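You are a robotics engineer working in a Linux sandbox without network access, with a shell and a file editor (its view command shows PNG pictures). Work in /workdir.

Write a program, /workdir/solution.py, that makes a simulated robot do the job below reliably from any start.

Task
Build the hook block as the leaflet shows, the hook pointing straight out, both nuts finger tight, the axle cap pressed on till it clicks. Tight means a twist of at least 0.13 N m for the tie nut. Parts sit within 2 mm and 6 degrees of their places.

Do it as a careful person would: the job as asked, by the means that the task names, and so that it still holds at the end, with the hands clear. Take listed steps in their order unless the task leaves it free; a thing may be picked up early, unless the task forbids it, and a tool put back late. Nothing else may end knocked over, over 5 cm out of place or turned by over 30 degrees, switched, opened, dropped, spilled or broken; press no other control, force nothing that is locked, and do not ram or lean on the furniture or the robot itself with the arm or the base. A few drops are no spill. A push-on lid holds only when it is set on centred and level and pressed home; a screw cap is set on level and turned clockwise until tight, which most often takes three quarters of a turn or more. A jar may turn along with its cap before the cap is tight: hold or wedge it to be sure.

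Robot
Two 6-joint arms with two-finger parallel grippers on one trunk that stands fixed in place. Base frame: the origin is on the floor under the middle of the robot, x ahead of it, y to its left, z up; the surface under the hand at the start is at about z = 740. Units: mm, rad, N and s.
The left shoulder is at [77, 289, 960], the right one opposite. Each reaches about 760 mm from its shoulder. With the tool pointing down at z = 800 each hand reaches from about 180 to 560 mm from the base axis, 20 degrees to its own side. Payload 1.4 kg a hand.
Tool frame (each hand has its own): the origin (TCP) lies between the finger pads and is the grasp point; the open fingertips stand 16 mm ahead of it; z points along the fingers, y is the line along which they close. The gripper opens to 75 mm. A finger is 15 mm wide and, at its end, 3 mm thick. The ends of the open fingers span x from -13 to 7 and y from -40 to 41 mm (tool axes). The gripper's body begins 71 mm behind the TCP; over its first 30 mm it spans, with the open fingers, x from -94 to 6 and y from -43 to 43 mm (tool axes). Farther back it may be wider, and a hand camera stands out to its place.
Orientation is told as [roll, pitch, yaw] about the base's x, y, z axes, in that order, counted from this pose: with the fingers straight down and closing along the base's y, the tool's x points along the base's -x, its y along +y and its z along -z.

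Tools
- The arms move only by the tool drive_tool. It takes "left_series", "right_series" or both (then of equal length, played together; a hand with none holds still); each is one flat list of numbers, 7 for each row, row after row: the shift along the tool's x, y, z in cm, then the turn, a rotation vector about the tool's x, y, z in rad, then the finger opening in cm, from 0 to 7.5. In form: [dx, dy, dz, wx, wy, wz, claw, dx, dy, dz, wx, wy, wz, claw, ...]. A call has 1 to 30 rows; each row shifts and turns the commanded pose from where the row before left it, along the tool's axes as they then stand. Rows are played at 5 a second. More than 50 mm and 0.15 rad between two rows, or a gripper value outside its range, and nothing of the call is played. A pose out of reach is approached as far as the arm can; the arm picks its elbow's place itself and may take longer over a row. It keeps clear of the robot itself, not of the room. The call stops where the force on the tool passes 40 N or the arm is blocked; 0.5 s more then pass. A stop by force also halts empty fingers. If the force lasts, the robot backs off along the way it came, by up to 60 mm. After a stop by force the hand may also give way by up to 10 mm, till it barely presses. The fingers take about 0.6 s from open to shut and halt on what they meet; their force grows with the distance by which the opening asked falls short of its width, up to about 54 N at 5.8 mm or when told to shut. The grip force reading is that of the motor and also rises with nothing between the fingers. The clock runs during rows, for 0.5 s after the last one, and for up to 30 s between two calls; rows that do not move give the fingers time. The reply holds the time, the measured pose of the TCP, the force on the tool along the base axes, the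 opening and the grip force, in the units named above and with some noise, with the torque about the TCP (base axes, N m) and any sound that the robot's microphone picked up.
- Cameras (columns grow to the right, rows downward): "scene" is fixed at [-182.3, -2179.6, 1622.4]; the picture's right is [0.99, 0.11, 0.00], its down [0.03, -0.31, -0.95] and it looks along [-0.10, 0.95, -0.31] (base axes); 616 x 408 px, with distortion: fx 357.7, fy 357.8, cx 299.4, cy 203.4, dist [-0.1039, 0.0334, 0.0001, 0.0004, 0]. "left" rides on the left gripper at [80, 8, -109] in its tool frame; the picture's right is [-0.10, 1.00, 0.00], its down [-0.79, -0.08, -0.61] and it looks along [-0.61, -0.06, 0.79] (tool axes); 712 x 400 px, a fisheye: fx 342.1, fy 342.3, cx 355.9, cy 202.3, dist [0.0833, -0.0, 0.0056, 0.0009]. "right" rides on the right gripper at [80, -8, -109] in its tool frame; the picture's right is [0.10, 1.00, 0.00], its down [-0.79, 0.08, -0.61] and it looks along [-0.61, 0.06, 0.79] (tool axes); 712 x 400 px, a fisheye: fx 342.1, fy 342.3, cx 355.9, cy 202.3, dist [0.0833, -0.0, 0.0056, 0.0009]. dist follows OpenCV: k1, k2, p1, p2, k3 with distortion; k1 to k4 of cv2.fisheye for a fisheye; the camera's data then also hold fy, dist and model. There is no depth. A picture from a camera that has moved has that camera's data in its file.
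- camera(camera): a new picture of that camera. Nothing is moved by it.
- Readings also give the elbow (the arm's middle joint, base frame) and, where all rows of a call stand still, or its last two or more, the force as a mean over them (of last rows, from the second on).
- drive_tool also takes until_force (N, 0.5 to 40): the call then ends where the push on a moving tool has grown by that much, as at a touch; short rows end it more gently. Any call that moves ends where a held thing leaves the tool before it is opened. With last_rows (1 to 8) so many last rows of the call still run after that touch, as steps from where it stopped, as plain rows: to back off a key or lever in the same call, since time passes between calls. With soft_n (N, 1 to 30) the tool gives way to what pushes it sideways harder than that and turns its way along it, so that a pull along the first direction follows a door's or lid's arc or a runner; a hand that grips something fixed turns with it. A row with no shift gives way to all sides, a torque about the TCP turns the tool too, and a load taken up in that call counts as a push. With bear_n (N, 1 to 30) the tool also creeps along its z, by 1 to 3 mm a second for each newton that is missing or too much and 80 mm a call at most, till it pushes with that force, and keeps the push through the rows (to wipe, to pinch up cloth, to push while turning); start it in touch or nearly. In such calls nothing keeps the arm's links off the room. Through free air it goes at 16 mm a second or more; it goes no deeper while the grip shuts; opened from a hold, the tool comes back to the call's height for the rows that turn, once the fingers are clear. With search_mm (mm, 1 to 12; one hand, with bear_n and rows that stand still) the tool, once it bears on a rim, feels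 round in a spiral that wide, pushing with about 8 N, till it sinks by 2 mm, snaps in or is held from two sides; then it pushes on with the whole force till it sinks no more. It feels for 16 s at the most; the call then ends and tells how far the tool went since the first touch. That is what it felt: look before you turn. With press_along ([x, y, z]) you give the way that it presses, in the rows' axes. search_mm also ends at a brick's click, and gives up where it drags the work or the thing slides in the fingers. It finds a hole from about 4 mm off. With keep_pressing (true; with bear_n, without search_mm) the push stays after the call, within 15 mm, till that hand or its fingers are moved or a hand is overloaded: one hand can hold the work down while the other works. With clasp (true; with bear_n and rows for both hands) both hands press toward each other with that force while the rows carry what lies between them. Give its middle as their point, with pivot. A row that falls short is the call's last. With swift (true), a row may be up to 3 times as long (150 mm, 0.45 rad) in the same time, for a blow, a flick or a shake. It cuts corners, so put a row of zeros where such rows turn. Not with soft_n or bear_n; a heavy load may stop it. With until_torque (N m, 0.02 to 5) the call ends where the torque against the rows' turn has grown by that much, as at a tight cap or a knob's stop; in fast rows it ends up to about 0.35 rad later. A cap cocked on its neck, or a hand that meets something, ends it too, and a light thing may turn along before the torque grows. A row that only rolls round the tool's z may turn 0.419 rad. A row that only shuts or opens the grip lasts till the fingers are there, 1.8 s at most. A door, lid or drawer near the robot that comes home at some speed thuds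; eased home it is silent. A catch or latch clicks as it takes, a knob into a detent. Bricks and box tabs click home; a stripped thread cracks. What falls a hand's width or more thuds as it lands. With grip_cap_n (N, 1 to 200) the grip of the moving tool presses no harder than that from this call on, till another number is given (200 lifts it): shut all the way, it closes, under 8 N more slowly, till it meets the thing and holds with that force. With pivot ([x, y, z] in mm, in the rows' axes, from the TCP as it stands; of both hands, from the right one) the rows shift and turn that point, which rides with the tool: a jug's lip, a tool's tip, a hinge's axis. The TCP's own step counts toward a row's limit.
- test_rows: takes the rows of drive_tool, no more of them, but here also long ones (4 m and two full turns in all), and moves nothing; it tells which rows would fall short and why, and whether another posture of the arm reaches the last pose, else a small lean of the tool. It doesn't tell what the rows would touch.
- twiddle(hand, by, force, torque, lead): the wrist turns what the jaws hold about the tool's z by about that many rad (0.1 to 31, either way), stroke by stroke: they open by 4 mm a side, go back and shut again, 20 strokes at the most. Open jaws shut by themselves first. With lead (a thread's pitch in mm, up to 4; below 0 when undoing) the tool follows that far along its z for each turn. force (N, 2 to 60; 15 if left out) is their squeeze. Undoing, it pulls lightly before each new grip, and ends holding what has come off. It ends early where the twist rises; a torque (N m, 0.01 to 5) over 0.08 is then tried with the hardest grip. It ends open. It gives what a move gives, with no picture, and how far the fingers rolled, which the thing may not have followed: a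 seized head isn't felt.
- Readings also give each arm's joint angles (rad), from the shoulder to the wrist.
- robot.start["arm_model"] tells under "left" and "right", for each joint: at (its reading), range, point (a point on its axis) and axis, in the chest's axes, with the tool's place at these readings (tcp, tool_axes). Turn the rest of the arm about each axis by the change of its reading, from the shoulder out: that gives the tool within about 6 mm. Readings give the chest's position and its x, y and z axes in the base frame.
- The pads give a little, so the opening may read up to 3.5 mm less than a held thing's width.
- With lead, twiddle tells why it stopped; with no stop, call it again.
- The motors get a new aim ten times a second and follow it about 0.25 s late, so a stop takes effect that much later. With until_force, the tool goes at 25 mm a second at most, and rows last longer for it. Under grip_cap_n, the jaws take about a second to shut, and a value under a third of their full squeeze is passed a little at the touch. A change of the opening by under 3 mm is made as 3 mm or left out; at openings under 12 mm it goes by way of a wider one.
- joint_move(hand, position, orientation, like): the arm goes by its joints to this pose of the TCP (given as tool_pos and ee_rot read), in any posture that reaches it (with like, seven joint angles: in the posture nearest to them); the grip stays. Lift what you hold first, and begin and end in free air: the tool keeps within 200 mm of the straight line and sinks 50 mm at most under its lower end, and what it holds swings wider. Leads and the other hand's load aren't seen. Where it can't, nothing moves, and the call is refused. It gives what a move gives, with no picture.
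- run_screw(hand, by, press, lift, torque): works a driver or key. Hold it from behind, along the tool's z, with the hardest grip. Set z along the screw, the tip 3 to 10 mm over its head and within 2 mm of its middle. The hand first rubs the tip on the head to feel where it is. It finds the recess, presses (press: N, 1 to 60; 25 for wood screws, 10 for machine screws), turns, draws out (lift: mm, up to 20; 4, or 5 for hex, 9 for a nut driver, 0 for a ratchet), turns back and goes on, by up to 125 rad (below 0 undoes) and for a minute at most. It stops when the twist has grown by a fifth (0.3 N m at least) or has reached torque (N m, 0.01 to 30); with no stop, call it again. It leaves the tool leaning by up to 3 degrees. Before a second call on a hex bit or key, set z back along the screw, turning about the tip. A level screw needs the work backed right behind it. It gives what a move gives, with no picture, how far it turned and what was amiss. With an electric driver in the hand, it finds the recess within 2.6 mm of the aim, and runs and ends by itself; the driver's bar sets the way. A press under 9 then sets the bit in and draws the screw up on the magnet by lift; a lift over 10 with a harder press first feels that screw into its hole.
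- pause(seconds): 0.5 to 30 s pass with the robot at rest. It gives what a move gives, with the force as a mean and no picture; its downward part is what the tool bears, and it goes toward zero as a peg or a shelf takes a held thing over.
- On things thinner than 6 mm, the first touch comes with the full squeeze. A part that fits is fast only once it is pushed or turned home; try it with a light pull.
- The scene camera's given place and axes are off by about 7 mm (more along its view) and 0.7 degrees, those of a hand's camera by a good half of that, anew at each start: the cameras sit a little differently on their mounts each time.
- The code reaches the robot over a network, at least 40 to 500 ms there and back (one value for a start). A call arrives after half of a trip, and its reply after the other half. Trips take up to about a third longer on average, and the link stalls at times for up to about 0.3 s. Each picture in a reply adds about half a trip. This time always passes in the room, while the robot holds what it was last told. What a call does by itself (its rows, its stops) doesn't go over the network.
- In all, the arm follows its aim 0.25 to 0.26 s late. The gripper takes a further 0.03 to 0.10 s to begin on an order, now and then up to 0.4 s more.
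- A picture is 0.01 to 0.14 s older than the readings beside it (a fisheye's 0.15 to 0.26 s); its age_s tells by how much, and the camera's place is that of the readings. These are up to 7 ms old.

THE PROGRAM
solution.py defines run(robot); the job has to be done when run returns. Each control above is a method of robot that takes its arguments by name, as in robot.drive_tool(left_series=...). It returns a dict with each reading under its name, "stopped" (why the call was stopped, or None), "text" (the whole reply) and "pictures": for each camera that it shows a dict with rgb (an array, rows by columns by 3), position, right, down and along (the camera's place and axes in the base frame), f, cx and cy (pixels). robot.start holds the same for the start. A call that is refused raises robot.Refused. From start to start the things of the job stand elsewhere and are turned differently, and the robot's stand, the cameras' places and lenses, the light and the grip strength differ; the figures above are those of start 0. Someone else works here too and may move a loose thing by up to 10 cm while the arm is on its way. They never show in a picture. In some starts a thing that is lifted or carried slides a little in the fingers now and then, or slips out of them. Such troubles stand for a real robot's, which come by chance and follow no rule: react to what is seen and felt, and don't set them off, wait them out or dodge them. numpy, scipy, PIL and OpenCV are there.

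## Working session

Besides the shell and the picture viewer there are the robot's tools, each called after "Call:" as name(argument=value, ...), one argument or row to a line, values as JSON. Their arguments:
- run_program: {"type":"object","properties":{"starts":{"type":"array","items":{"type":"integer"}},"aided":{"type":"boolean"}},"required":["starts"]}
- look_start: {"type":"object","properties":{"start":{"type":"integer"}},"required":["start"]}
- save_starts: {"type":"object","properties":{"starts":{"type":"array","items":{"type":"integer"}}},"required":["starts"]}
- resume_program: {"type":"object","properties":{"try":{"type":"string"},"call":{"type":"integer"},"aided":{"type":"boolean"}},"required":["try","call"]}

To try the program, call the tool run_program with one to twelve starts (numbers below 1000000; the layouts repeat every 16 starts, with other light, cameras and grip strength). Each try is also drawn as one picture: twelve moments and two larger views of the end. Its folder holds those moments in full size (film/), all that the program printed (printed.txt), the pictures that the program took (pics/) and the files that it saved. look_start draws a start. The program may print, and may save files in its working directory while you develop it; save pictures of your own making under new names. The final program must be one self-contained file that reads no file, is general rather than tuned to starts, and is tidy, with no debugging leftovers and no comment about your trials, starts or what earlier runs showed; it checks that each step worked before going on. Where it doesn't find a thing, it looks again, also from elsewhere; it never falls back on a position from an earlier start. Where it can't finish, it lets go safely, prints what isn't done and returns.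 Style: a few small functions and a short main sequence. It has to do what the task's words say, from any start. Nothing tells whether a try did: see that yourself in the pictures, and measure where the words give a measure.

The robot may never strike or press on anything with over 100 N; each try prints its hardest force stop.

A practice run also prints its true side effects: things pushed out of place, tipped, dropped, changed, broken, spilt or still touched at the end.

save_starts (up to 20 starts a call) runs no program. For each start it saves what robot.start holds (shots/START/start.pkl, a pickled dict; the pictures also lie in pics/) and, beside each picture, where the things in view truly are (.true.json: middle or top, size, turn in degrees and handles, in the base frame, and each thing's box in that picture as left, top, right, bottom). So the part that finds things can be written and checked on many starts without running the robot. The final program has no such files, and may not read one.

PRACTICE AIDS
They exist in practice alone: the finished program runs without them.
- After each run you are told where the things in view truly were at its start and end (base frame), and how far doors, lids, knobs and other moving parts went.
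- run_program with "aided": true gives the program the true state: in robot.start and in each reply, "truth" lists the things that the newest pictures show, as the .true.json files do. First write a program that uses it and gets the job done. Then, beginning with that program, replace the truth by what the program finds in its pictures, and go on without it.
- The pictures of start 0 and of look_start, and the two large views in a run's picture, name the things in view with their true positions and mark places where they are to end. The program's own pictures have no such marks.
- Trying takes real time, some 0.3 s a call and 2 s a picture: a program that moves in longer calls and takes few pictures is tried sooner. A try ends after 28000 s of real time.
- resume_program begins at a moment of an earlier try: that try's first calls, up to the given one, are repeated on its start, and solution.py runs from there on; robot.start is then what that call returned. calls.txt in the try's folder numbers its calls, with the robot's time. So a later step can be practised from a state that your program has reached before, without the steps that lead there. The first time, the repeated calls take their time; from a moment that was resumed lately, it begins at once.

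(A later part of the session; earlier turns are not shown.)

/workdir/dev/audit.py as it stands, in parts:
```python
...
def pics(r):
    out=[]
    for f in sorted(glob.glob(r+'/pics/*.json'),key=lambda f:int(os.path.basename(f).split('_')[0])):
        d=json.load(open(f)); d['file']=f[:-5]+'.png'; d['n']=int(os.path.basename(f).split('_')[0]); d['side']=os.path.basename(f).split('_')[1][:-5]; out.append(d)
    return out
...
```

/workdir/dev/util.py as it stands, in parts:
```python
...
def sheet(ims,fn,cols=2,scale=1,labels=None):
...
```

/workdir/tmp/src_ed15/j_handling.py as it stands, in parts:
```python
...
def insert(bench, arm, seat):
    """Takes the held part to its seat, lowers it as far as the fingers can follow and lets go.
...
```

Call:
run_program(
  starts=[260,261,262,263,264,265,266,267,268,269,270,271],
)

```text
start 260: the program ran to its end; ended at 1742 s after 820 calls; force stops 0; side effects: none; picture: runs/055_start260/film.png
truly, at the start (base frame, mm): sheave washer middle [336.0, 276.0, 741.0], turned -133.0 degrees; sheave bush middle [400.0, 235.0, 748.0], turned -17.0 degrees; rope sheave middle [446.0, 127.0, 748.0], turned -102.0 degrees; sheave washer middle [401.0, 294.0, 741.0], turned -146.0 degrees; sheave bush middle [571.0, -135.0, 748.0], turned -153.0 degrees; rope sheave middle [646.0, 216.0, 748.0], turned 18.0 degrees; sheave washer middle [306.0, 99.0, 741.0], turned 22.0 degrees; spacer tube middle [653.0, 3.0, 761.0], turned -16.0 degrees; spacer tube middle [366.0, -356.0, 761.0], turned 133.0 degrees; crosshead with hook middle [360.0, -215.0, 761.0], turned 79.0 degrees; drilled cheek middle [551.0, -408.0, 760.0], turned -93.0 degrees; tie nut middle [356.0, -61.0, 746.0], turned -29.0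 degrees; tie nut middle [310.0, -227.0, 746.0], turned 80.0 degrees; axle cap middle [623.0, -207.0, 746.0], turned 126.0 degrees; studded cheek middle [465.0, -79.0, 786.0], turned -90.0 degrees; hook rest middle [450.0, -340.0, 748.0], turned -90.0 degrees
truly, at the end (base frame, mm): sheave washer middle [465.0, -55.0, 795.0], turned -103.0 degrees; rope sheave middle [465.0, -54.0, 767.0], turned 52.0 degrees; rope sheave middle [465.0, -55.0, 786.0], turned -3.0 degrees; spacer tube middle [464.0, -1.0, 777.0], turned 16.0 degrees; spacer tube middle [465.0, -108.0, 777.0], turned 73.0 degrees; crosshead with hook middle [464.0, -187.0, 777.0], turned -89.0 degrees; drilled cheek middle [465.0, -78.0, 802.0], turned -90.0 degrees; tie nut middle [465.0, -1.0, 812.0], turned -46.0 degrees; tie nut middle [465.0, -109.0, 812.0], turned 134.0 degrees; axle cap middle [465.0, -55.0, 813.0], turned 168.0 degrees; hook rest middle [450.0, -340.0, 748.0], turned -90.0 degrees; cheek rest middle [551.0, -408.0, 748.0], turned -93.0 degrees
The hook block is built.

start 261: the program ran to its end; ended at 1639 s after 770 calls; force stops 0; side effects: none; picture: runs/055_start261/film.png
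truly, at the start (base frame, mm): sheave washer middle [502.0, -5.0, 741.0], turned -93.0 degrees; sheave bush middle [261.0, 136.0, 748.0], turned -123.0 degrees; rope sheave middle [391.0, 163.0, 748.0], turned 165.0 degrees; sheave washer middle [259.0, 138.0, 757.0], turned 98.0 degrees; sheave bush middle [295.0, 17.0, 748.0], turned 39.0 degrees; rope sheave middle [337.0, 365.0, 748.0], turned -4.0 degrees; sheave washer middle [566.0, 407.0, 741.0], turned 142.0 degrees; spacer tube middle [340.0, 79.0, 761.0], turned -168.0 degrees; spacer tube middle [284.0, -85.0, 761.0], turned 56.0 degrees; crosshead with hook middle [547.0, -137.0, 760.0], turned 12.0 degrees; drilled cheek middle [519.0, -336.0, 760.0], turned -105.0 degrees; tie nut middle [585.0, -38.0, 746.0], turned -99.0 degrees; tie nut middle [463.0, -210.0, 746.0], turned -15.0 degrees; axle cap middle [239.0, -140.0, 746.0], turned 82.0 degrees; studded cheek middle [415.0, -29.0, 786.0], turned -90.0 degrees; hook rest middle [400.0, -290.0, 748.0], turned -90.0 degrees
truly, at the end (base frame, mm): rope sheave middle [415.0, -5.0, 786.0], turned 135.0 degrees; rope sheave middle [415.0, -6.0, 767.0], turned 159.0 degrees; spacer tube middle [415.0, -60.0, 777.0], turned -64.0 degrees; crosshead with hook middle [414.0, -138.0, 777.0], turned -90.0 degrees; drilled cheek middle [415.0, -30.0, 802.0], turned -90.0 degrees; tie nut middle [415.0, 49.0, 812.0], turned -105.0 degrees; tie nut middle [415.0, -59.0, 812.0], turned -46.0 degrees; axle cap middle [415.0, -5.0, 813.0], turned -174.0 degrees; hook rest middle [400.0, -290.0, 748.0], turned -90.0 degrees; long washer rest middle [499.0, 294.0, 748.0], turned -97.0 degrees; cheek rest middle [519.0, -336.0, 748.0], turned -105.0 degrees
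The hook block is built.

start 262: the program ran to its end; ended at 1453 s after 736 calls; force stops 0; side effects: none; picture: runs/055_start262/film.png
truly, at the start (base frame, mm): sheave washer middle [354.0, 355.0, 741.0], turned -52.0 degrees; sheave bush middle [481.0, 2.0, 748.0], turned -167.0 degrees; rope sheave middle [219.0, 190.0, 748.0], turned 85.0 degrees; sheave washer middle [445.0, 22.0, 741.0], turned -22.0 degrees; sheave bush middle [554.0, 96.0, 748.0], turned 113.0 degrees; rope sheave middle [332.0, 253.0, 748.0], turned -88.0 degrees; sheave washer middle [293.0, 100.0, 741.0], turned -78.0 degrees; spacer tube middle [308.0, 176.0, 761.0], turned -110.0 degrees; spacer tube middle [321.0, -257.0, 761.0], turned -145.0 degrees; crosshead with hook middle [488.0, -104.0, 759.0], turned 131.0 degrees; drilled cheek middle [465.0, -381.0, 760.0], turned -105.0 degrees; tie nut middle [467.0, -209.0, 746.0], turned 55.0 degrees; tie nut middle [269.0, -114.0, 746.0], turned 6.0 degrees; axle cap middle [221.0, -263.0, 746.0], turned 93.0 degrees; studded cheek middle [365.0, -79.0, 786.0], turned -90.0 degrees; long washer rest middle [450.0, 190.0, 748.0], turned -90.0 degrees
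truly, at the end (base frame, mm): rope sheave middle [364.0, -55.0, 786.0], turned 75.0 degrees; rope sheave middle [365.0, -55.0, 767.0], turned 31.0 degrees; sheave washer middle [365.0, -55.0, 795.0], turned 72.0 degrees; spacer tube middle [365.0, -1.0, 777.0], turned -20.0 degrees; spacer tube middle [365.0, -109.0, 777.0], turned -7.0 degrees; crosshead with hook middle [364.0, -188.0, 777.0], turned -90.0 degrees; drilled cheek middle [365.0, -79.0, 802.0], turned -90.0 degrees; tie nut middle [365.0, -109.0, 812.0], turned -105.0 degrees; tie nut middle [364.0, -1.0, 812.0], turned 15.0 degrees; axle cap middle [365.0, -55.0, 813.0], turned -12.0 degrees; hook rest middle [350.0, -340.0, 748.0], turned -90.0 degrees; cheek rest middle [465.0, -381.0, 748.0], turned -105.0 degrees; long washer rest middle [450.0, 190.0, 748.0], turned -90.0 degrees
The hook block is built.

start 263: the program ran to its end; ended at 1561 s after 729 calls; force stops 0; side effects: none; picture: runs/055_start263/film.png
truly, at the start (base frame, mm): sheave washer middle [610.0, 240.0, 741.0], turned 12.0 degrees; sheave bush middle [574.0, 162.0, 748.0], turned -151.0 degrees; rope sheave middle [384.0, 186.0, 748.0], turned 56.0 degrees; sheave washer middle [326.0, 56.0, 741.0], turned 15.0 degrees; sheave bush middle [294.0, -84.0, 748.0], turned 121.0 degrees; rope sheave middle [468.0, 416.0, 748.0], turned -97.0 degrees; sheave washer middle [547.0, 310.0, 745.0], turned 35.0 degrees; spacer tube middle [273.0, 48.0, 761.0], turned -95.0 degrees; spacer tube middle [252.0, -319.0, 761.0], turned -81.0 degrees; crosshead with hook middle [332.0, -301.0, 759.0], turned 101.0 degrees; drilled cheek middle [527.0, -358.0, 760.0], turned -103.0 degrees; tie nut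 middle [483.0, -78.0, 746.0], turned -19.0 degrees; tie nut middle [540.0, -76.0, 746.0], turned 73.0 degrees; axle cap middle [245.0, -167.0, 746.0], turned 74.0 degrees; studded cheek middle [415.0, -29.0, 786.0], turned -90.0 degrees; hook rest middle [400.0, -290.0, 748.0], turned -90.0 degrees
truly, at the end (base frame, mm): rope sheave middle [415.0, -5.0, 767.0], turned 10.0 degrees; rope sheave middle [415.0, -5.0, 786.0], turned -156.0 degrees; spacer tube middle [415.0, -59.0, 777.0], turned -110.0 degrees; crosshead with hook middle [414.0, -138.0, 777.0], turned -90.0 degrees; drilled cheek middle [414.0, -29.0, 802.0], turned -90.0 degrees; tie nut middle [415.0, 49.0, 812.0], turned 15.0 degrees; tie nut middle [415.0, -59.0, 812.0], turned 73.0 degrees; axle cap middle [415.0, -5.0, 813.0], turned -45.0 degrees; hook rest middle [400.0, -290.0, 748.0], turned -90.0 degrees; cheek rest middle [527.0, -358.0, 748.0], turned -103.0 degrees; long washer rest middle [498.0, 244.0, 748.0], turned -97.0 degrees
The hook block is built.

start 264: the program ran to its end; ended at 1686 s after 776 calls; force stops 0; side effects: none; picture: runs/055_start264/film.png
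truly, at the start (base frame, mm): sheave washer middle [290.0, 183.0, 741.0], turned 15.0 degrees; rope sheave middle [447.0, 253.0, 748.0], turned 98.0 degrees; sheave washer middle [443.0, 176.0, 741.0], turned 179.0 degrees; sheave bush middle [293.0, -5.0, 748.0], turned -176.0 degrees; rope sheave middle [336.0, 298.0, 748.0], turned 0.0 degrees; sheave washer middle [606.0, 181.0, 741.0], turned -118.0 degrees; spacer tube middle [331.0, 131.0, 761.0], turned 30.0 degrees; spacer tube middle [622.0, -21.0, 761.0], turned -142.0 degrees; crosshead with hook middle [333.0, -199.0, 760.0], turned 103.0 degrees; drilled cheek middle [553.0, -411.0, 760.0], turned -109.0 degrees; tie nut middle [322.0, -48.0, 746.0], turned 89.0 degrees; tie nut middle [376.0, -48.0, 746.0], turned -15.0 degrees; axle cap middle [499.0, -245.0, 746.0], turned -84.0 degrees; studded cheek middle [465.0, -79.0, 786.0], turned -90.0 degrees; hook rest middle [450.0, -340.0, 748.0], turned -90.0 degrees; long washer rest middle [550.0, 190.0, 748.0], turned -90.0 degrees
truly, at the end (base frame, mm): rope sheave middle [465.0, -55.0, 786.0], turned -138.0 degrees; rope sheave middle [465.0, -55.0, 767.0], turned 134.0 degrees; sheave washer middle [465.0, -55.0, 795.0], turned -149.0 degrees; spacer tube middle [465.0, -109.0, 777.0], turned 14.0 degrees; spacer tube middle [465.0, -1.0, 777.0], turned 159.0 degrees; crosshead with hook middle [464.0, -187.0, 777.0], turned -90.0 degrees; drilled cheek middle [465.0, -79.0, 802.0], turned -90.0 degrees; tie nut middle [465.0, -109.0, 812.0], turned -164.0 degrees; tie nut middle [465.0, -1.0, 812.0], turned 14.0 degrees; axle cap middle [465.0, -55.0, 813.0], turned -83.0 degrees; hook rest middle [450.0, -340.0, 748.0], turned -90.0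 degrees; cheek rest middle [553.0, -411.0, 748.0], turned -109.0 degrees
The hook block is built.

start 265: the program ran to its end; ended at 1318 s after 670 calls; force stops 0; side effects: none; picture: runs/055_start265/film.png
truly, at the start (base frame, mm): sheave washer middle [411.0, 282.0, 741.0], turned 149.0 degrees; sheave bush middle [498.0, 0.0, 748.0], turned 170.0 degrees; rope sheave middle [414.0, 117.0, 748.0], turned -3.0 degrees; sheave washer middle [308.0, -30.0, 741.0], turned -65.0 degrees; sheave bush middle [528.0, -130.0, 748.0], turned 126.0 degrees; rope sheave middle [353.0, 233.0, 748.0], turned -94.0 degrees; sheave washer middle [318.0, 300.0, 741.0], turned 141.0 degrees; spacer tube middle [404.0, 2.0, 761.0], turned 121.0 degrees; spacer tube middle [290.0, -156.0, 761.0], turned -23.0 degrees; crosshead with hook middle [283.0, -555.0, 759.0], turned -104.0 degrees; drilled cheek middle [540.0, -405.0, 760.0], turned -90.0 degrees; tie nut middle [276.0, -310.0, 746.0], turned -35.0 degrees; tie nut middle [471.0, -319.0, 746.0], turned -124.0 degrees; axle cap middle [310.0, -102.0, 746.0], turned 162.0 degrees; studded cheek middle [415.0, -129.0, 786.0], turned -90.0 degrees; hook rest middle [400.0, -390.0, 748.0], turned -90.0 degrees
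truly, at the end (base frame, mm): rope sheave middle [414.0, -105.0, 767.0], turned -5.0 degrees; rope sheave middle [415.0, -105.0, 786.0], turned 54.0 degrees; sheave washer middle [415.0, -105.0, 795.0], turned 21.0 degrees; spacer tube middle [415.0, -159.0, 777.0], turned 76.0 degrees; spacer tube middle [415.0, -51.0, 777.0], turned -128.0 degrees; crosshead with hook middle [413.0, -237.0, 777.0], turned -91.0 degrees; drilled cheek middle [415.0, -129.0, 802.0], turned -90.0 degrees; tie nut middle [415.0, -51.0, 812.0], turned -45.0 degrees; tie nut middle [415.0, -159.0, 812.0], turned -105.0 degrees; axle cap middle [415.0, -105.0, 813.0], turned 178.0 degrees; hook rest middle [400.0, -390.0, 748.0], turned -90.0 degrees; cheek rest middle [540.0, -405.0, 748.0], turned -90.0 degrees; studded cheek middle [415.0, -129.0, 786.0], turned -90.0 degrees
The hook block is built.

start 266: the program ran to its end; ended at 1783 s after 813 calls; force stops 0; side effects: none; picture: runs/055_start266/film.png
truly, at the start (base frame, mm): sheave washer middle [279.0, 228.0, 741.0], turned 1.0 degrees; sheave bush middle [497.0, -32.0, 748.0], turned 50.0 degrees; rope sheave middle [325.0, 189.0, 748.0], turned -102.0 degrees; sheave washer middle [289.0, -66.0, 741.0], turned -151.0 degrees; sheave bush middle [267.0, 281.0, 748.0], turned 117.0 degrees; rope sheave middle [567.0, 207.0, 748.0], turned 46.0 degrees; sheave washer middle [532.0, 207.0, 757.0], turned -47.0 degrees; spacer tube middle [231.0, -127.0, 761.0], turned 173.0 degrees; spacer tube middle [480.0, 35.0, 761.0], turned -86.0 degrees; crosshead with hook middle [307.0, -362.0, 777.0], turned 103.0 degrees; drilled cheek middle [444.0, -374.0, 760.0], turned -81.0 degrees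; tie nut middle [460.0, -205.0, 746.0], turned -150.0 degrees; tie nut middle [224.0, -201.0, 746.0], turned 154.0 degrees; axle cap middle [277.0, -141.0, 746.0], turned 7.0 degrees; long washer rest middle [450.0, 190.0, 748.0], turned -90.0 degrees; studded cheek middle [365.0, -79.0, 786.0], turned -90.0 degrees
truly, at the end (base frame, mm): rope sheave middle [365.0, -55.0, 767.0], turned -5.0 degrees; rope sheave middle [365.0, -55.0, 786.0], turned 29.0 degrees; crosshead with hook middle [363.0, -188.0, 777.0], turned -90.0 degrees; drilled cheek middle [364.0, -79.0, 802.0], turned -90.0 degrees; tie nut middle [365.0, -109.0, 812.0], turned 14.0 degrees; tie nut middle [365.0, -1.0, 812.0], turned 72.0 degrees; axle cap middle [365.0, -55.0, 813.0], turned 17.0 degrees; hook rest middle [326.0, -352.0, 748.0], turned -100.0 degrees; cheek rest middle [444.0, -374.0, 748.0], turned -81.0 degrees; long washer rest middle [450.0, 190.0, 748.0], turned -90.0 degrees
The hook block is built.

start 267: the program ran to its end; ended at 1424 s after 688 calls; force stops 0; side effects: none; picture: runs/055_start267/film.png
truly, at the start (base frame, mm): sheave washer middle [273.0, 17.0, 741.0], turned -90.0 degrees; sheave bush middle [271.0, -37.0, 748.0], turned 175.0 degrees; rope sheave middle [329.0, 57.0, 748.0], turned -69.0 degrees; sheave washer middle [374.0, 24.0, 750.0], turned -68.0 degrees; sheave bush middle [444.0, 262.0, 748.0], turned 116.0 degrees; rope sheave middle [280.0, 191.0, 748.0], turned -160.0 degrees; sheave washer middle [554.0, -73.0, 741.0], turned -57.0 degrees; spacer tube middle [647.0, 55.0, 761.0], turned -26.0 degrees; spacer tube middle [516.0, -252.0, 761.0], turned -65.0 degrees; crosshead with hook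 middle [275.0, -137.0, 759.0], turned 105.0 degrees; drilled cheek middle [535.0, -404.0, 760.0], turned -73.0 degrees; tie nut middle [325.0, -415.0, 746.0], turned 135.0 degrees; tie nut middle [243.0, -428.0, 746.0], turned 151.0 degrees; axle cap middle [298.0, -309.0, 746.0], turned 161.0 degrees; hook rest middle [400.0, -390.0, 748.0], turned -90.0 degrees; studded cheek middle [415.0, -129.0, 786.0], turned -90.0 degrees
truly, at the end (base frame, mm): sheave washer middle [415.0, -105.0, 795.0], turned -31.0 degrees; rope sheave middle [415.0, -105.0, 767.0], turned -119.0 degrees; rope sheave middle [415.0, -105.0, 786.0], turned -42.0 degrees; spacer tube middle [415.0, -51.0, 777.0], turned -85.0 degrees; spacer tube middle [415.0, -159.0, 777.0], turned 115.0 degrees; crosshead with hook middle [414.0, -238.0, 777.0], turned -90.0 degrees; drilled cheek middle [415.0, -129.0, 802.0], turned -90.0 degrees; tie nut middle [415.0, -159.0, 812.0], turned 135.0 degrees; tie nut middle [415.0, -51.0, 812.0], turned 133.0 degrees; axle cap middle [415.0, -105.0, 813.0], turned -49.0 degrees; hook rest middle [400.0, -390.0, 748.0], turned -90.0 degrees; cheek rest middle [535.0, -404.0, 748.0], turned -73.0 degrees; studded cheek middle [415.0, -129.0, 786.0], turned -90.0 degrees
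The hook block is built.

start 268: the program ran to its end; ended at 1542 s after 754 calls; force stops 0; side effects: none; picture: runs/055_start268/film.png
truly, at the start (base frame, mm): sheave washer middle [557.0, 95.0, 741.0], turned 170.0 degrees; sheave bush middle [289.0, -121.0, 748.0], turned -60.0 degrees; rope sheave middle [334.0, 153.0, 748.0], turned -140.0 degrees; sheave washer middle [485.0, -47.0, 746.0], turned -134.0 degrees; sheave bush middle [238.0, 293.0, 748.0], turned 102.0 degrees; rope sheave middle [342.0, 306.0, 748.0], turned -71.0 degrees; sheave washer middle [348.0, 55.0, 741.0], turned 166.0 degrees; spacer tube middle [262.0, -334.0, 761.0], turned -162.0 degrees; spacer tube middle [510.0, -104.0, 761.0], turned -149.0 degrees; crosshead with hook middle [402.0, -380.0, 764.0], turned -7.0 degrees; drilled cheek middle [559.0, -399.0, 760.0], turned -101.0 degrees; tie nut middle [263.0, -466.0, 746.0], turned -9.0 degrees; tie nut middle [279.0, -208.0, 746.0], turned 30.0 degrees; axle cap middle [616.0, -248.0, 746.0], turned -73.0 degrees; hook rest middle [400.0, -340.0, 748.0], turned -90.0 degrees; studded cheek middle [415.0, -79.0, 786.0], turned -90.0 degrees
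truly, at the end (base frame, mm): sheave washer middle [415.0, -55.0, 795.0], turned 46.0 degrees; rope sheave middle [415.0, -55.0, 767.0], turned 30.0 degrees; rope sheave middle [415.0, -55.0, 786.0], turned 81.0 degrees; spacer tube middle [415.0, -1.0, 777.0], turned 96.0 degrees; spacer tube middle [415.0, -109.0, 777.0], turned 12.0 degrees; crosshead with hook middle [413.0, -188.0, 777.0], turned -90.0 degrees; drilled cheek middle [415.0, -79.0, 802.0], turned -90.0 degrees; tie nut middle [415.0, -109.0, 812.0], turned -105.0 degrees; tie nut middle [415.0, -1.0, 812.0], turned -106.0 degrees; axle cap middle [415.0, -55.0, 813.0], turned 0.0 degrees; hook rest middle [402.0, -340.0, 748.0], turned -88.0 degrees; cheek rest middle [559.0, -399.0, 748.0], turned -101.0 degrees
The hook block is built.

start 269: the program ran to its end; ended at 1665 s after 847 calls; force stops 0; side effects: none; picture: runs/055_start269/film.png
truly, at the start (base frame, mm): sheave washer middle [553.0, 406.0, 741.0], turned 179.0 degrees; sheave bush middle [498.0, 373.0, 748.0], turned -154.0 degrees; rope sheave middle [393.0, 155.0, 748.0], turned -91.0 degrees; sheave washer middle [368.0, 158.0, 757.0], turned -130.0 degrees; sheave bush middle [419.0, 390.0, 748.0], turned 128.0 degrees; rope sheave middle [322.0, 333.0, 748.0], turned 57.0 degrees; sheave washer middle [584.0, -154.0, 741.0], turned 121.0 degrees; spacer tube middle [565.0, 53.0, 761.0], turned 105.0 degrees; spacer tube middle [358.0, 14.0, 761.0], turned 157.0 degrees; crosshead with hook middle [412.0, -426.0, 759.0], turned 98.0 degrees; drilled cheek middle [590.0, -336.0, 760.0], turned -74.0 degrees; tie nut middle [335.0, -465.0, 746.0], turned -70.0 degrees; tie nut middle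 [294.0, -47.0, 746.0], turned -77.0 degrees; axle cap middle [310.0, -152.0, 746.0], turned 104.0 degrees; hook rest middle [450.0, -290.0, 748.0], turned -90.0 degrees; studded cheek middle [465.0, -29.0, 786.0], turned -90.0 degrees
truly, at the end (base frame, mm): rope sheave middle [465.0, -5.0, 767.0], turned -138.0 degrees; rope sheave middle [465.0, -5.0, 786.0], turned -141.0 degrees; spacer tube middle [465.0, 49.0, 777.0], turned 60.0 degrees; spacer tube middle [465.0, -59.0, 777.0], turned 127.0 degrees; crosshead with hook middle [464.0, -138.0, 777.0], turned -90.0 degrees; drilled cheek middle [465.0, -29.0, 802.0], turned -90.0 degrees; tie nut middle [465.0, -59.0, 812.0], turned 12.0 degrees; tie nut middle [465.0, 49.0, 812.0], turned 14.0 degrees; axle cap middle [465.0, -5.0, 813.0], turned 135.0 degrees; hook rest middle [450.0, -290.0, 748.0], turned -90.0 degrees; cheek rest middle [590.0, -336.0, 748.0], turned -74.0 degrees
The hook block is built.

start 270: the program ran to its end; ended at 1752 s after 824 calls; force stops 0; side effects: none; picture: runs/055_start270/film.png
truly, at the start (base frame, mm): sheave washer middle [365.0, 242.0, 757.0], turned 72.0 degrees; sheave bush middle [636.0, 106.0, 748.0], turned 165.0 degrees; rope sheave middle [598.0, -117.0, 748.0], turned -85.0 degrees; sheave washer middle [635.0, -23.0, 741.0], turned -88.0 degrees; sheave bush middle [363.0, -42.0, 748.0], turned 155.0 degrees; rope sheave middle [371.0, 257.0, 748.0], turned -60.0 degrees; sheave washer middle [452.0, 233.0, 741.0], turned -173.0 degrees; spacer tube middle [305.0, -377.0, 761.0], turned -120.0 degrees; spacer tube middle [289.0, -181.0, 761.0], turned 97.0 degrees; crosshead with hook middle [402.0, -256.0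, 759.0], turned 166.0 degrees; drilled cheek middle [590.0, -310.0, 760.0], turned -95.0 degrees; tie nut middle [417.0, -430.0, 746.0], turned -41.0 degrees; tie nut middle [319.0, -89.0, 746.0], turned -112.0 degrees; axle cap middle [367.0, -129.0, 746.0], turned 100.0 degrees; studded cheek middle [465.0, -79.0, 786.0], turned -90.0 degrees; hook rest middle [450.0, -340.0, 748.0], turned -90.0 degrees
truly, at the end (base frame, mm): sheave bush middle [465.0, -55.0, 786.0], turned 105.0 degrees; rope sheave middle [465.0, -55.0, 786.0], turned -92.0 degrees; sheave washer middle [465.0, -54.0, 795.0], turned -165.0 degrees; rope sheave middle [465.0, -55.0, 767.0], turned -62.0 degrees; sheave washer middle [465.0, -55.0, 776.0], turned 76.0 degrees; spacer tube middle [465.0, -108.0, 777.0], turned 45.0 degrees; spacer tube middle [465.0, -1.0, 777.0], turned -26.0 degrees; crosshead with hook middle [464.0, -187.0, 777.0], turned -90.0 degrees; drilled cheek middle [465.0, -79.0, 802.0], turned -90.0 degrees; tie nut middle [465.0, -109.0, 812.0], turned 135.0 degrees; tie nut middle [465.0, -1.0, 812.0], turned -167.0 degrees; axle cap middle [465.0, -55.0, 813.0], turned 87.0 degrees; hook rest middle [450.0, -340.0, 748.0], turned -90.0 degrees
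The hook block is built.

start 271: the program ran to its end; ended at 862 s after 395 calls; force stops 0; side effects: none; picture: runs/055_start271/film.png
truly, at the start (base frame, mm): sheave washer middle [354.0, 241.0, 741.0], turned 121.0 degrees; sheave bush middle [489.0, -262.0, 748.0], turned 100.0 degrees; rope sheave middle [302.0, 7.0, 748.0], turned -68.0 degrees; sheave washer middle [503.0, -190.0, 741.0], turned 16.0 degrees; sheave bush middle [190.0, 78.0, 748.0], turned -47.0 degrees; rope sheave middle [593.0, 112.0, 748.0], turned -158.0 degrees; sheave washer middle [409.0, 165.0, 745.0], turned 8.0 degrees; spacer tube middle [460.0, -346.0, 761.0], turned -95.0 degrees; spacer tube middle [230.0, -141.0, 761.0], turned 13.0 degrees; crosshead with hook middle [287.0, -581.0, 759.0], turned -150.0 degrees; drilled cheek middle [430.0, -519.0, 760.0], turned -89.0 degrees; tie nut middle [214.0, -227.0, 746.0], turned 64.0 degrees; tie nut middle [410.0, -388.0, 746.0], turned -162.0 degrees; axle cap middle [218.0, -354.0, 746.0], turned 73.0 degrees; hook rest middle [350.0, -440.0, 748.0], turned -90.0 degrees; studded cheek middle [365.0, -179.0, 786.0], turned -90.0 degrees
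truly, at the end (base frame, mm): sheave washer middle [365.0, -155.0, 776.0], turned -17.0 degrees; rope sheave middle [365.0, -155.0, 767.0], turned 49.0 degrees; sheave bush middle [158.0, -343.0, 752.0], turned -141.0 degrees; rope sheave middle [593.0, 112.0, 748.0], turned -158.0 degrees; sheave washer middle [409.0, 165.0, 745.0], turned 8.0 degrees; spacer tube middle [460.0, -346.0, 761.0], turned -95.0 degrees; spacer tube middle [230.0, -141.0, 761.0], turned 13.0 degrees; crosshead with hook middle [287.0, -581.0, 759.0], turned -150.0 degrees; drilled cheek middle [430.0, -519.0, 760.0], turned -89.0 degrees; tie nut middle [214.0, -227.0, 746.0], turned 64.0 degrees; tie nut middle [410.0, -388.0, 746.0], turned -162.0 degrees; axle cap middle [218.0, -354.0, 746.0], turned 73.0 degrees; hook rest middle [350.0, -440.0, 748.0], turned -90.0 degrees; cheek rest middle [430.0, -519.0, 748.0], turned -89.0 degrees; studded cheek middle [365.0, -179.0, 786.0], turned -90.0 degrees
Stopped: no bush was found. Not done: bush, sheave, washer, spacer, spacer, crosshead, drilled cheek, nut, nut, axle cap, hook straight out
```

```bash
cd /workdir; cat dev/audit.py; python3 dev/audit.py 055; cat tmp/d6.py; ls runs/055_start271/pics | wc -l
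```

```text
# audit.py NNN : from the saved pictures of clean runs: look-round tours and the checks of each axle step
import sys,glob,json,os,numpy as np,cv2
sys.path.insert(0,'/workdir/dev')
from util import sheet
JIG={0:(415,-129),1:(365,-29),2:(415,-129),3:(515,-79),8:(465,-79),9:(415,-129),10:(365,-79),11:(415,-129),12:(415,-79),13:(465,-29),14:(465,-79),15:(365,-179)}
def pics(r):
    out=[]
    for f in sorted(glob.glob(r+'/pics/*.json'),key=lambda f:int(os.path.basename(f).split('_')[0])):
        d=json.load(open(f)); d['file']=f[:-5]+'.png'; d['n']=int(os.path.basename(f).split('_')[0]); d['side']=os.path.basename(f).split('_')[1][:-5]; out.append(d)
    return out
if __name__=='__main__':
  for r in sorted(glob.glob(f'runs/{sys.argv[1]}_start*')):
    P=[d for d in pics(r) if d['side']!='scene' and d['n']>0]
    print(r,len(P),' '.join('%d%s'%(d['n'],d['side'][0]) for d in P[18:] if d['position'][2]>1000 and d['position'][2]>1035))
runs/055_start260 196 465r 468r 470r 476r
runs/055_start261 189 93r 96r 98r 105r
runs/055_start262 186 310l 312l 314l 321l
runs/055_start263 180 
runs/055_start264 191 505r 507r 509r 511r 515r
runs/055_start265 169 208r 210r 212r 219r
runs/055_start266 199 263l 265l 267l 273l
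runs/055_start267 167 
runs/055_start268 179 
runs/055_start269 209 476r 478r 480r 482r 484r 486r
runs/055_start270 213 240r 242r 244r 250r 503r 505r 507r 513r 821r 823r 825r 827r 831r
runs/055_start271 145 222r 224r 226r 233r 236l 238l 240l 247l 296l 299l 301l 307l 310r 312r 314r 317r 321r 362l 365l 367l 373l 376r 378r 380r 382r 387r
import sys; sys.path.insert(0,'/workdir/dev')
from audit import *
ims=[];lab=[]
for s,n in (106,327),(107,200),(110,139),(113,108),(113,358),(113,393):
    P=[d for d in pics(f'runs/045_start{s}') if d['n']<n][-5:]
    for d in P:
        ims.append(cv2.resize(cv2.imread(d['file'])[:300,156:556,::-1],(316,237))); lab.append('%d #%d %s z%d'%(s,d['n'],d['side'][0],d['position'][2]))
sheet(ims,'tmp/a.png',5,labels=lab)
296
```

View /workdir/runs/055_start271/film.png

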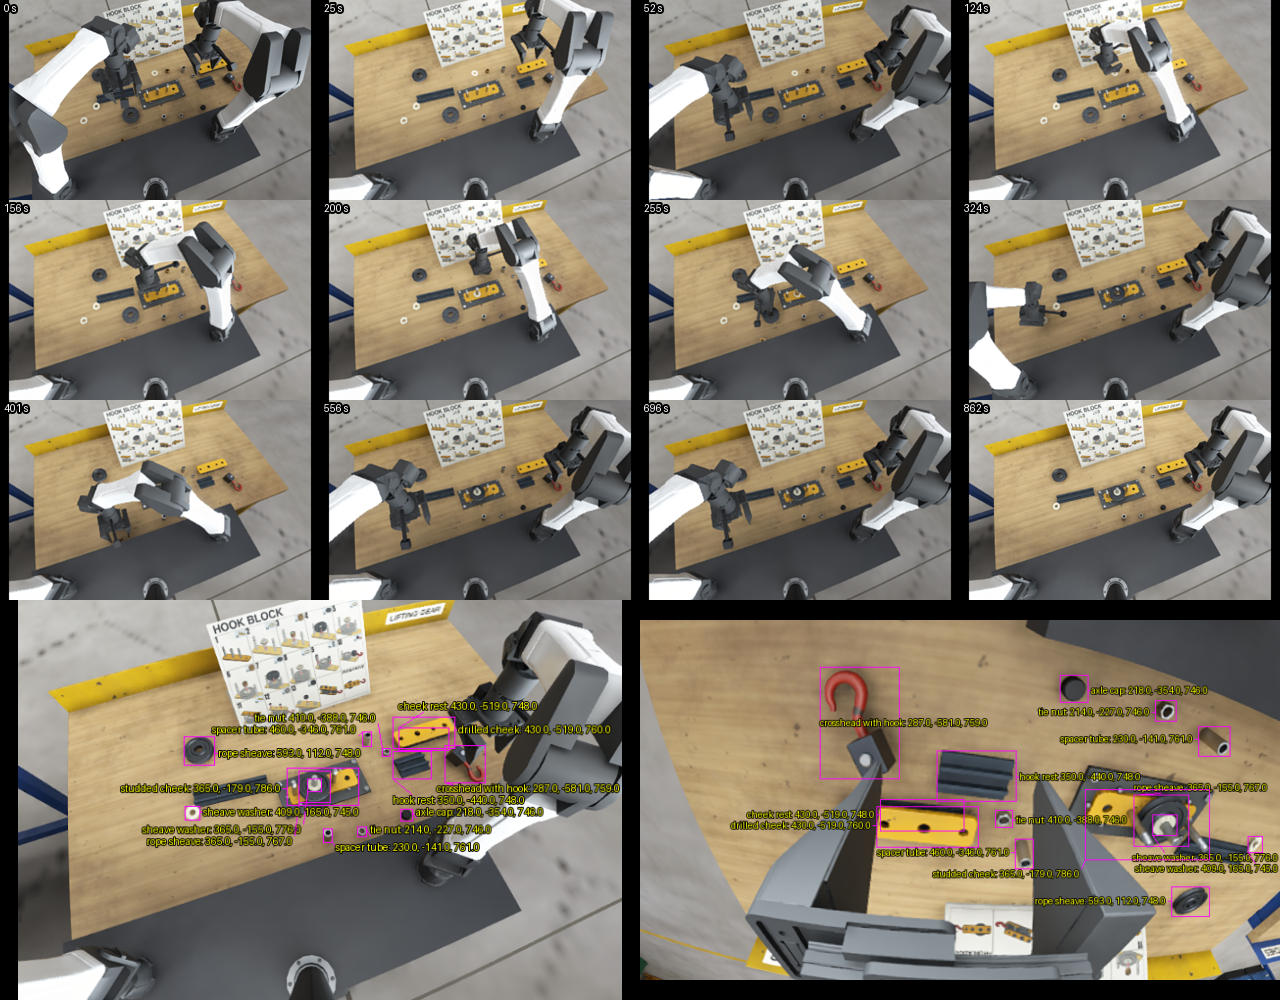

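```bash
cd /workdir && cat > tmp/d19.py <<'E'
import sys; sys.path.insert(0,'/workdir/dev')
from audit import *
r,a,b=sys.argv[1],int(sys.argv[2]),int(sys.argv[3])
P=[d for d in pics('runs/'+r) if a<=d['n']<=b and d['side']!='scene']
ims=[cv2.resize(cv2.imread(d['file'])[:,:,::-1],(445,250)) for d in P]
sheet(ims,'tmp/a.png',4,labels=['#%d %s %s'%(d['n'],d['side'][0],np.round(d['position']).astype(int)) for d in P])
E
python3 tmp/d19.py 055_start271 195 235; sed -n '195,224p' runs/055_start271/calls.txt | tr '\n' ';'
```

```text
195 424.3 s drive_tool;196 424.5 s camera;197 426.9 s drive_tool;198 427.1 s camera;199 435.9 s drive_tool;200 437.9 s drive_tool;201 438.1 s camera;202 442.7 s drive_tool;203 442.9 s camera;204 446.1 s drive_tool;205 446.3 s camera;206 449.0 s drive_tool;207 449.2 s camera;208 453.2 s drive_tool;209 453.4 s camera;210 455.9 s drive_tool;211 456.1 s camera;212 462.1 s drive_tool;213 462.2 s camera;214 466.9 s drive_tool;215 467.1 s camera;216 469.9 s drive_tool;217 470.1 s camera;218 472.8 s drive_tool;219 472.9 s camera;220 477.0 s drive_tool;221 477.2 s camera;222 479.6 s drive_tool;223 479.8 s camera;224 489.0 s drive_tool;
```

View /workdir/tmp/a.png

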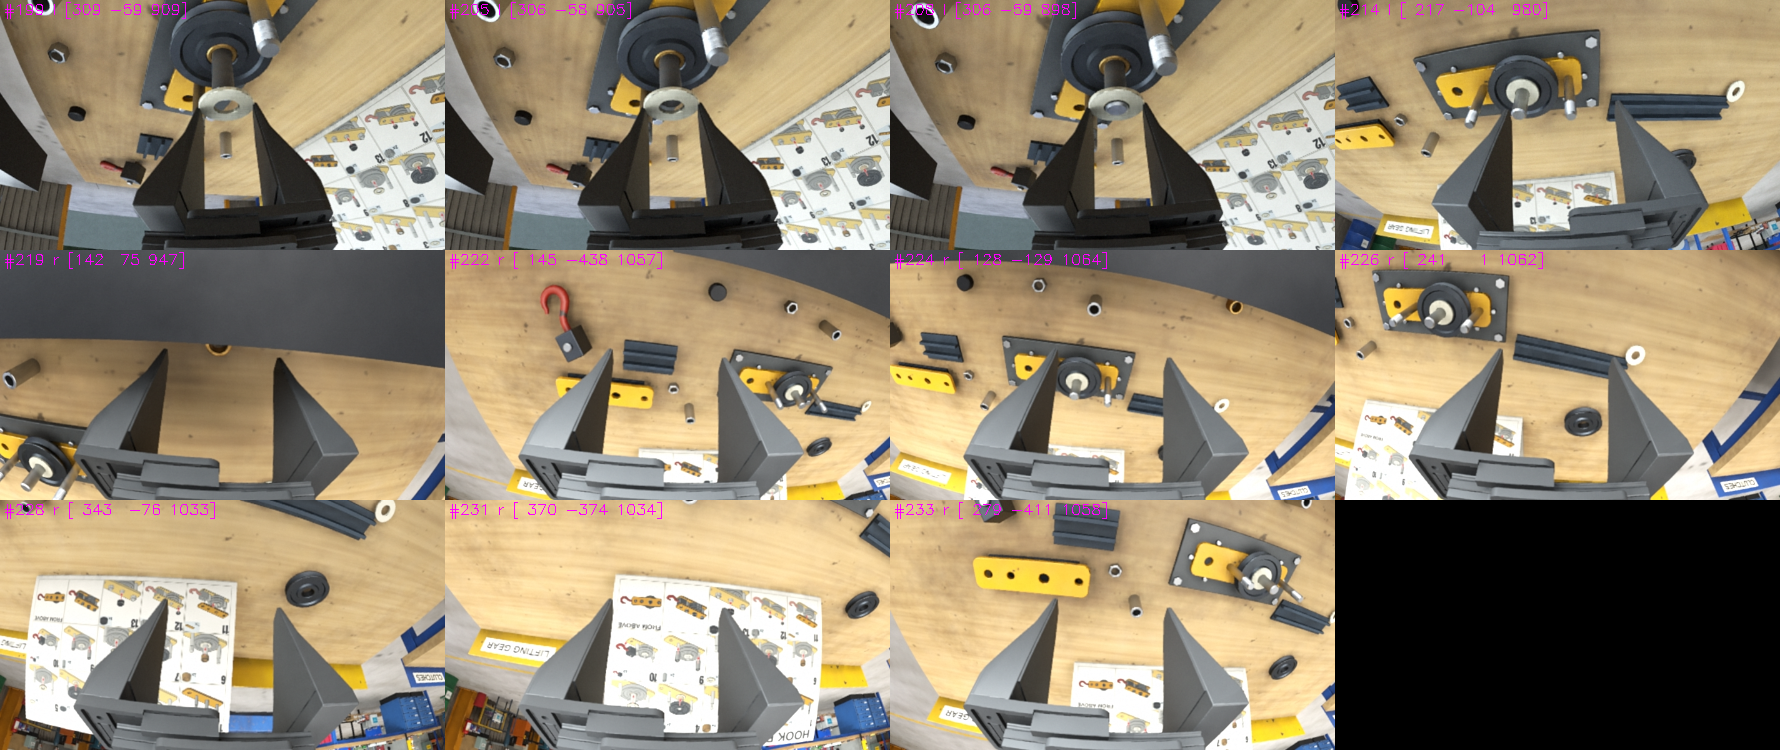

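```bash
cd /workdir && python3 tmp/d19.py 055_start271 236 300; cat src/i_bench.py
```

```text
# ---------------------------------------------------------------- the bench

class Bench:
    """The two arms and what is known of the things on the table."""

    def __init__(self, robot):
        self.arms = [Arm(robot, 'right'), Arm(robot, 'left')]
        self.busy = self.arms[1]
        self.fixtures, self.built, self.loose, self.doubted, self.inland = [], [], [], [], None

    def survey(self):
        views = [view for arm in self.arms for view in calibrate(self.use(arm))]
        self.fixtures, self.inland = find_leaflet(views), find_table(views)
        self.notice(views)
        self.fixtures += find_rests(views, self.solids())
        self.fixtures += [(raised(part.T, -part.T[2, 3]), 16, 75, 2, 13) for part in self.loose
                          if part.kind is CHEEK and part.T[2, 3] > 8]

    def use(self, arm):
        """Moves the other arm out of the way."""
        if self.busy is not arm:
            self.busy.park()
            self.busy = arm
        return arm

    def block(self, without=None):
        return JIG_SOLIDS + [solid for part in self.built if part is not without for solid in part.solids()]

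    def solids(self, without=None):
        """Everything on the table, but for a part or a kind of parts."""
        others = [part for part in self.loose if without not in (part, part.kind)]
        return self.block(without) + self.fixtures + [solid for part in others for solid in part.solids()]

    def awkward(self, arm, part):
        """A cost for taking this part now: washers that lie on things go first, then parts close to the block."""
        raised_washers = [other for other in self.loose if other.kind is WASHER and other.T[2, 3] > 3]
        if part.kind is WASHER:
            cost = 5 * (len(raised_washers) > 0) * (part not in raised_washers)
        else:
            cost = sum(20 * (distance_to(part.solids()[0], other.T[:3, 3]) < 19) for other in raised_washers)
        return cost + .3 * (arm is not self.busy) + min(3, norm(part.T[:2, 3] - (60, AXLE)) / 50)

    def notice(self, views, lost=None):
        """Brings the list of loose parts up to date. Sightings at doubted places count for less."""
        solids = self.block() + self.fixtures[:1]
        placed = [Part(CHEEK, pose((0, 0, 8))), *self.built]
        found = [part for part in find_parts(views, solids, lost, (True, vacant(JIG_SOLIDS + self.fixtures)))
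                 if not part.sunken() and not any(map(part.same_as, placed))]
        for part in found:
            part.score *= .7 ** sum(map(part.same_as, self.doubted))
        kept = [part for part in self.loose if not any(map(part.same_as, found)) and not gone(part, views, solids)]
        ranked = sorted(found + kept, key=lambda part: -part.score)
        self.loose = [part for kind in KINDS for part in [part for part in ranked if part.kind is kind][:self.left(kind)]]

    def doubt(self, part):
        """Forgets a part that is not there or cannot be reached."""
        self.loose = [other for other in self.loose if other is not part]
        self.doubted.append(part)

    def left(self, kind):
        return kind.count - sum(part.kind is kind for part in self.built)

    def known(self, kind, least=SURE):
        return sum(part.kind is kind and part.score > least for part in self.loose)

    def search(self, kind):
        """Looks over the table, from ever new places, until all parts of this kind are known, or at least one."""
        for lift, yaw in TOURS:
            for arm in sorted(self.arms, key=lambda arm: arm is not self.busy):
                if self.known(kind) == self.left(kind):
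                    return
                self.notice([self.use(arm).look() for _ in tour(self.use(arm), lift, yaw)], kind)
            if self.known(kind):
                return
        if not self.known(kind, 0):
            raise Trouble(f'no {kind.name} was found')
```

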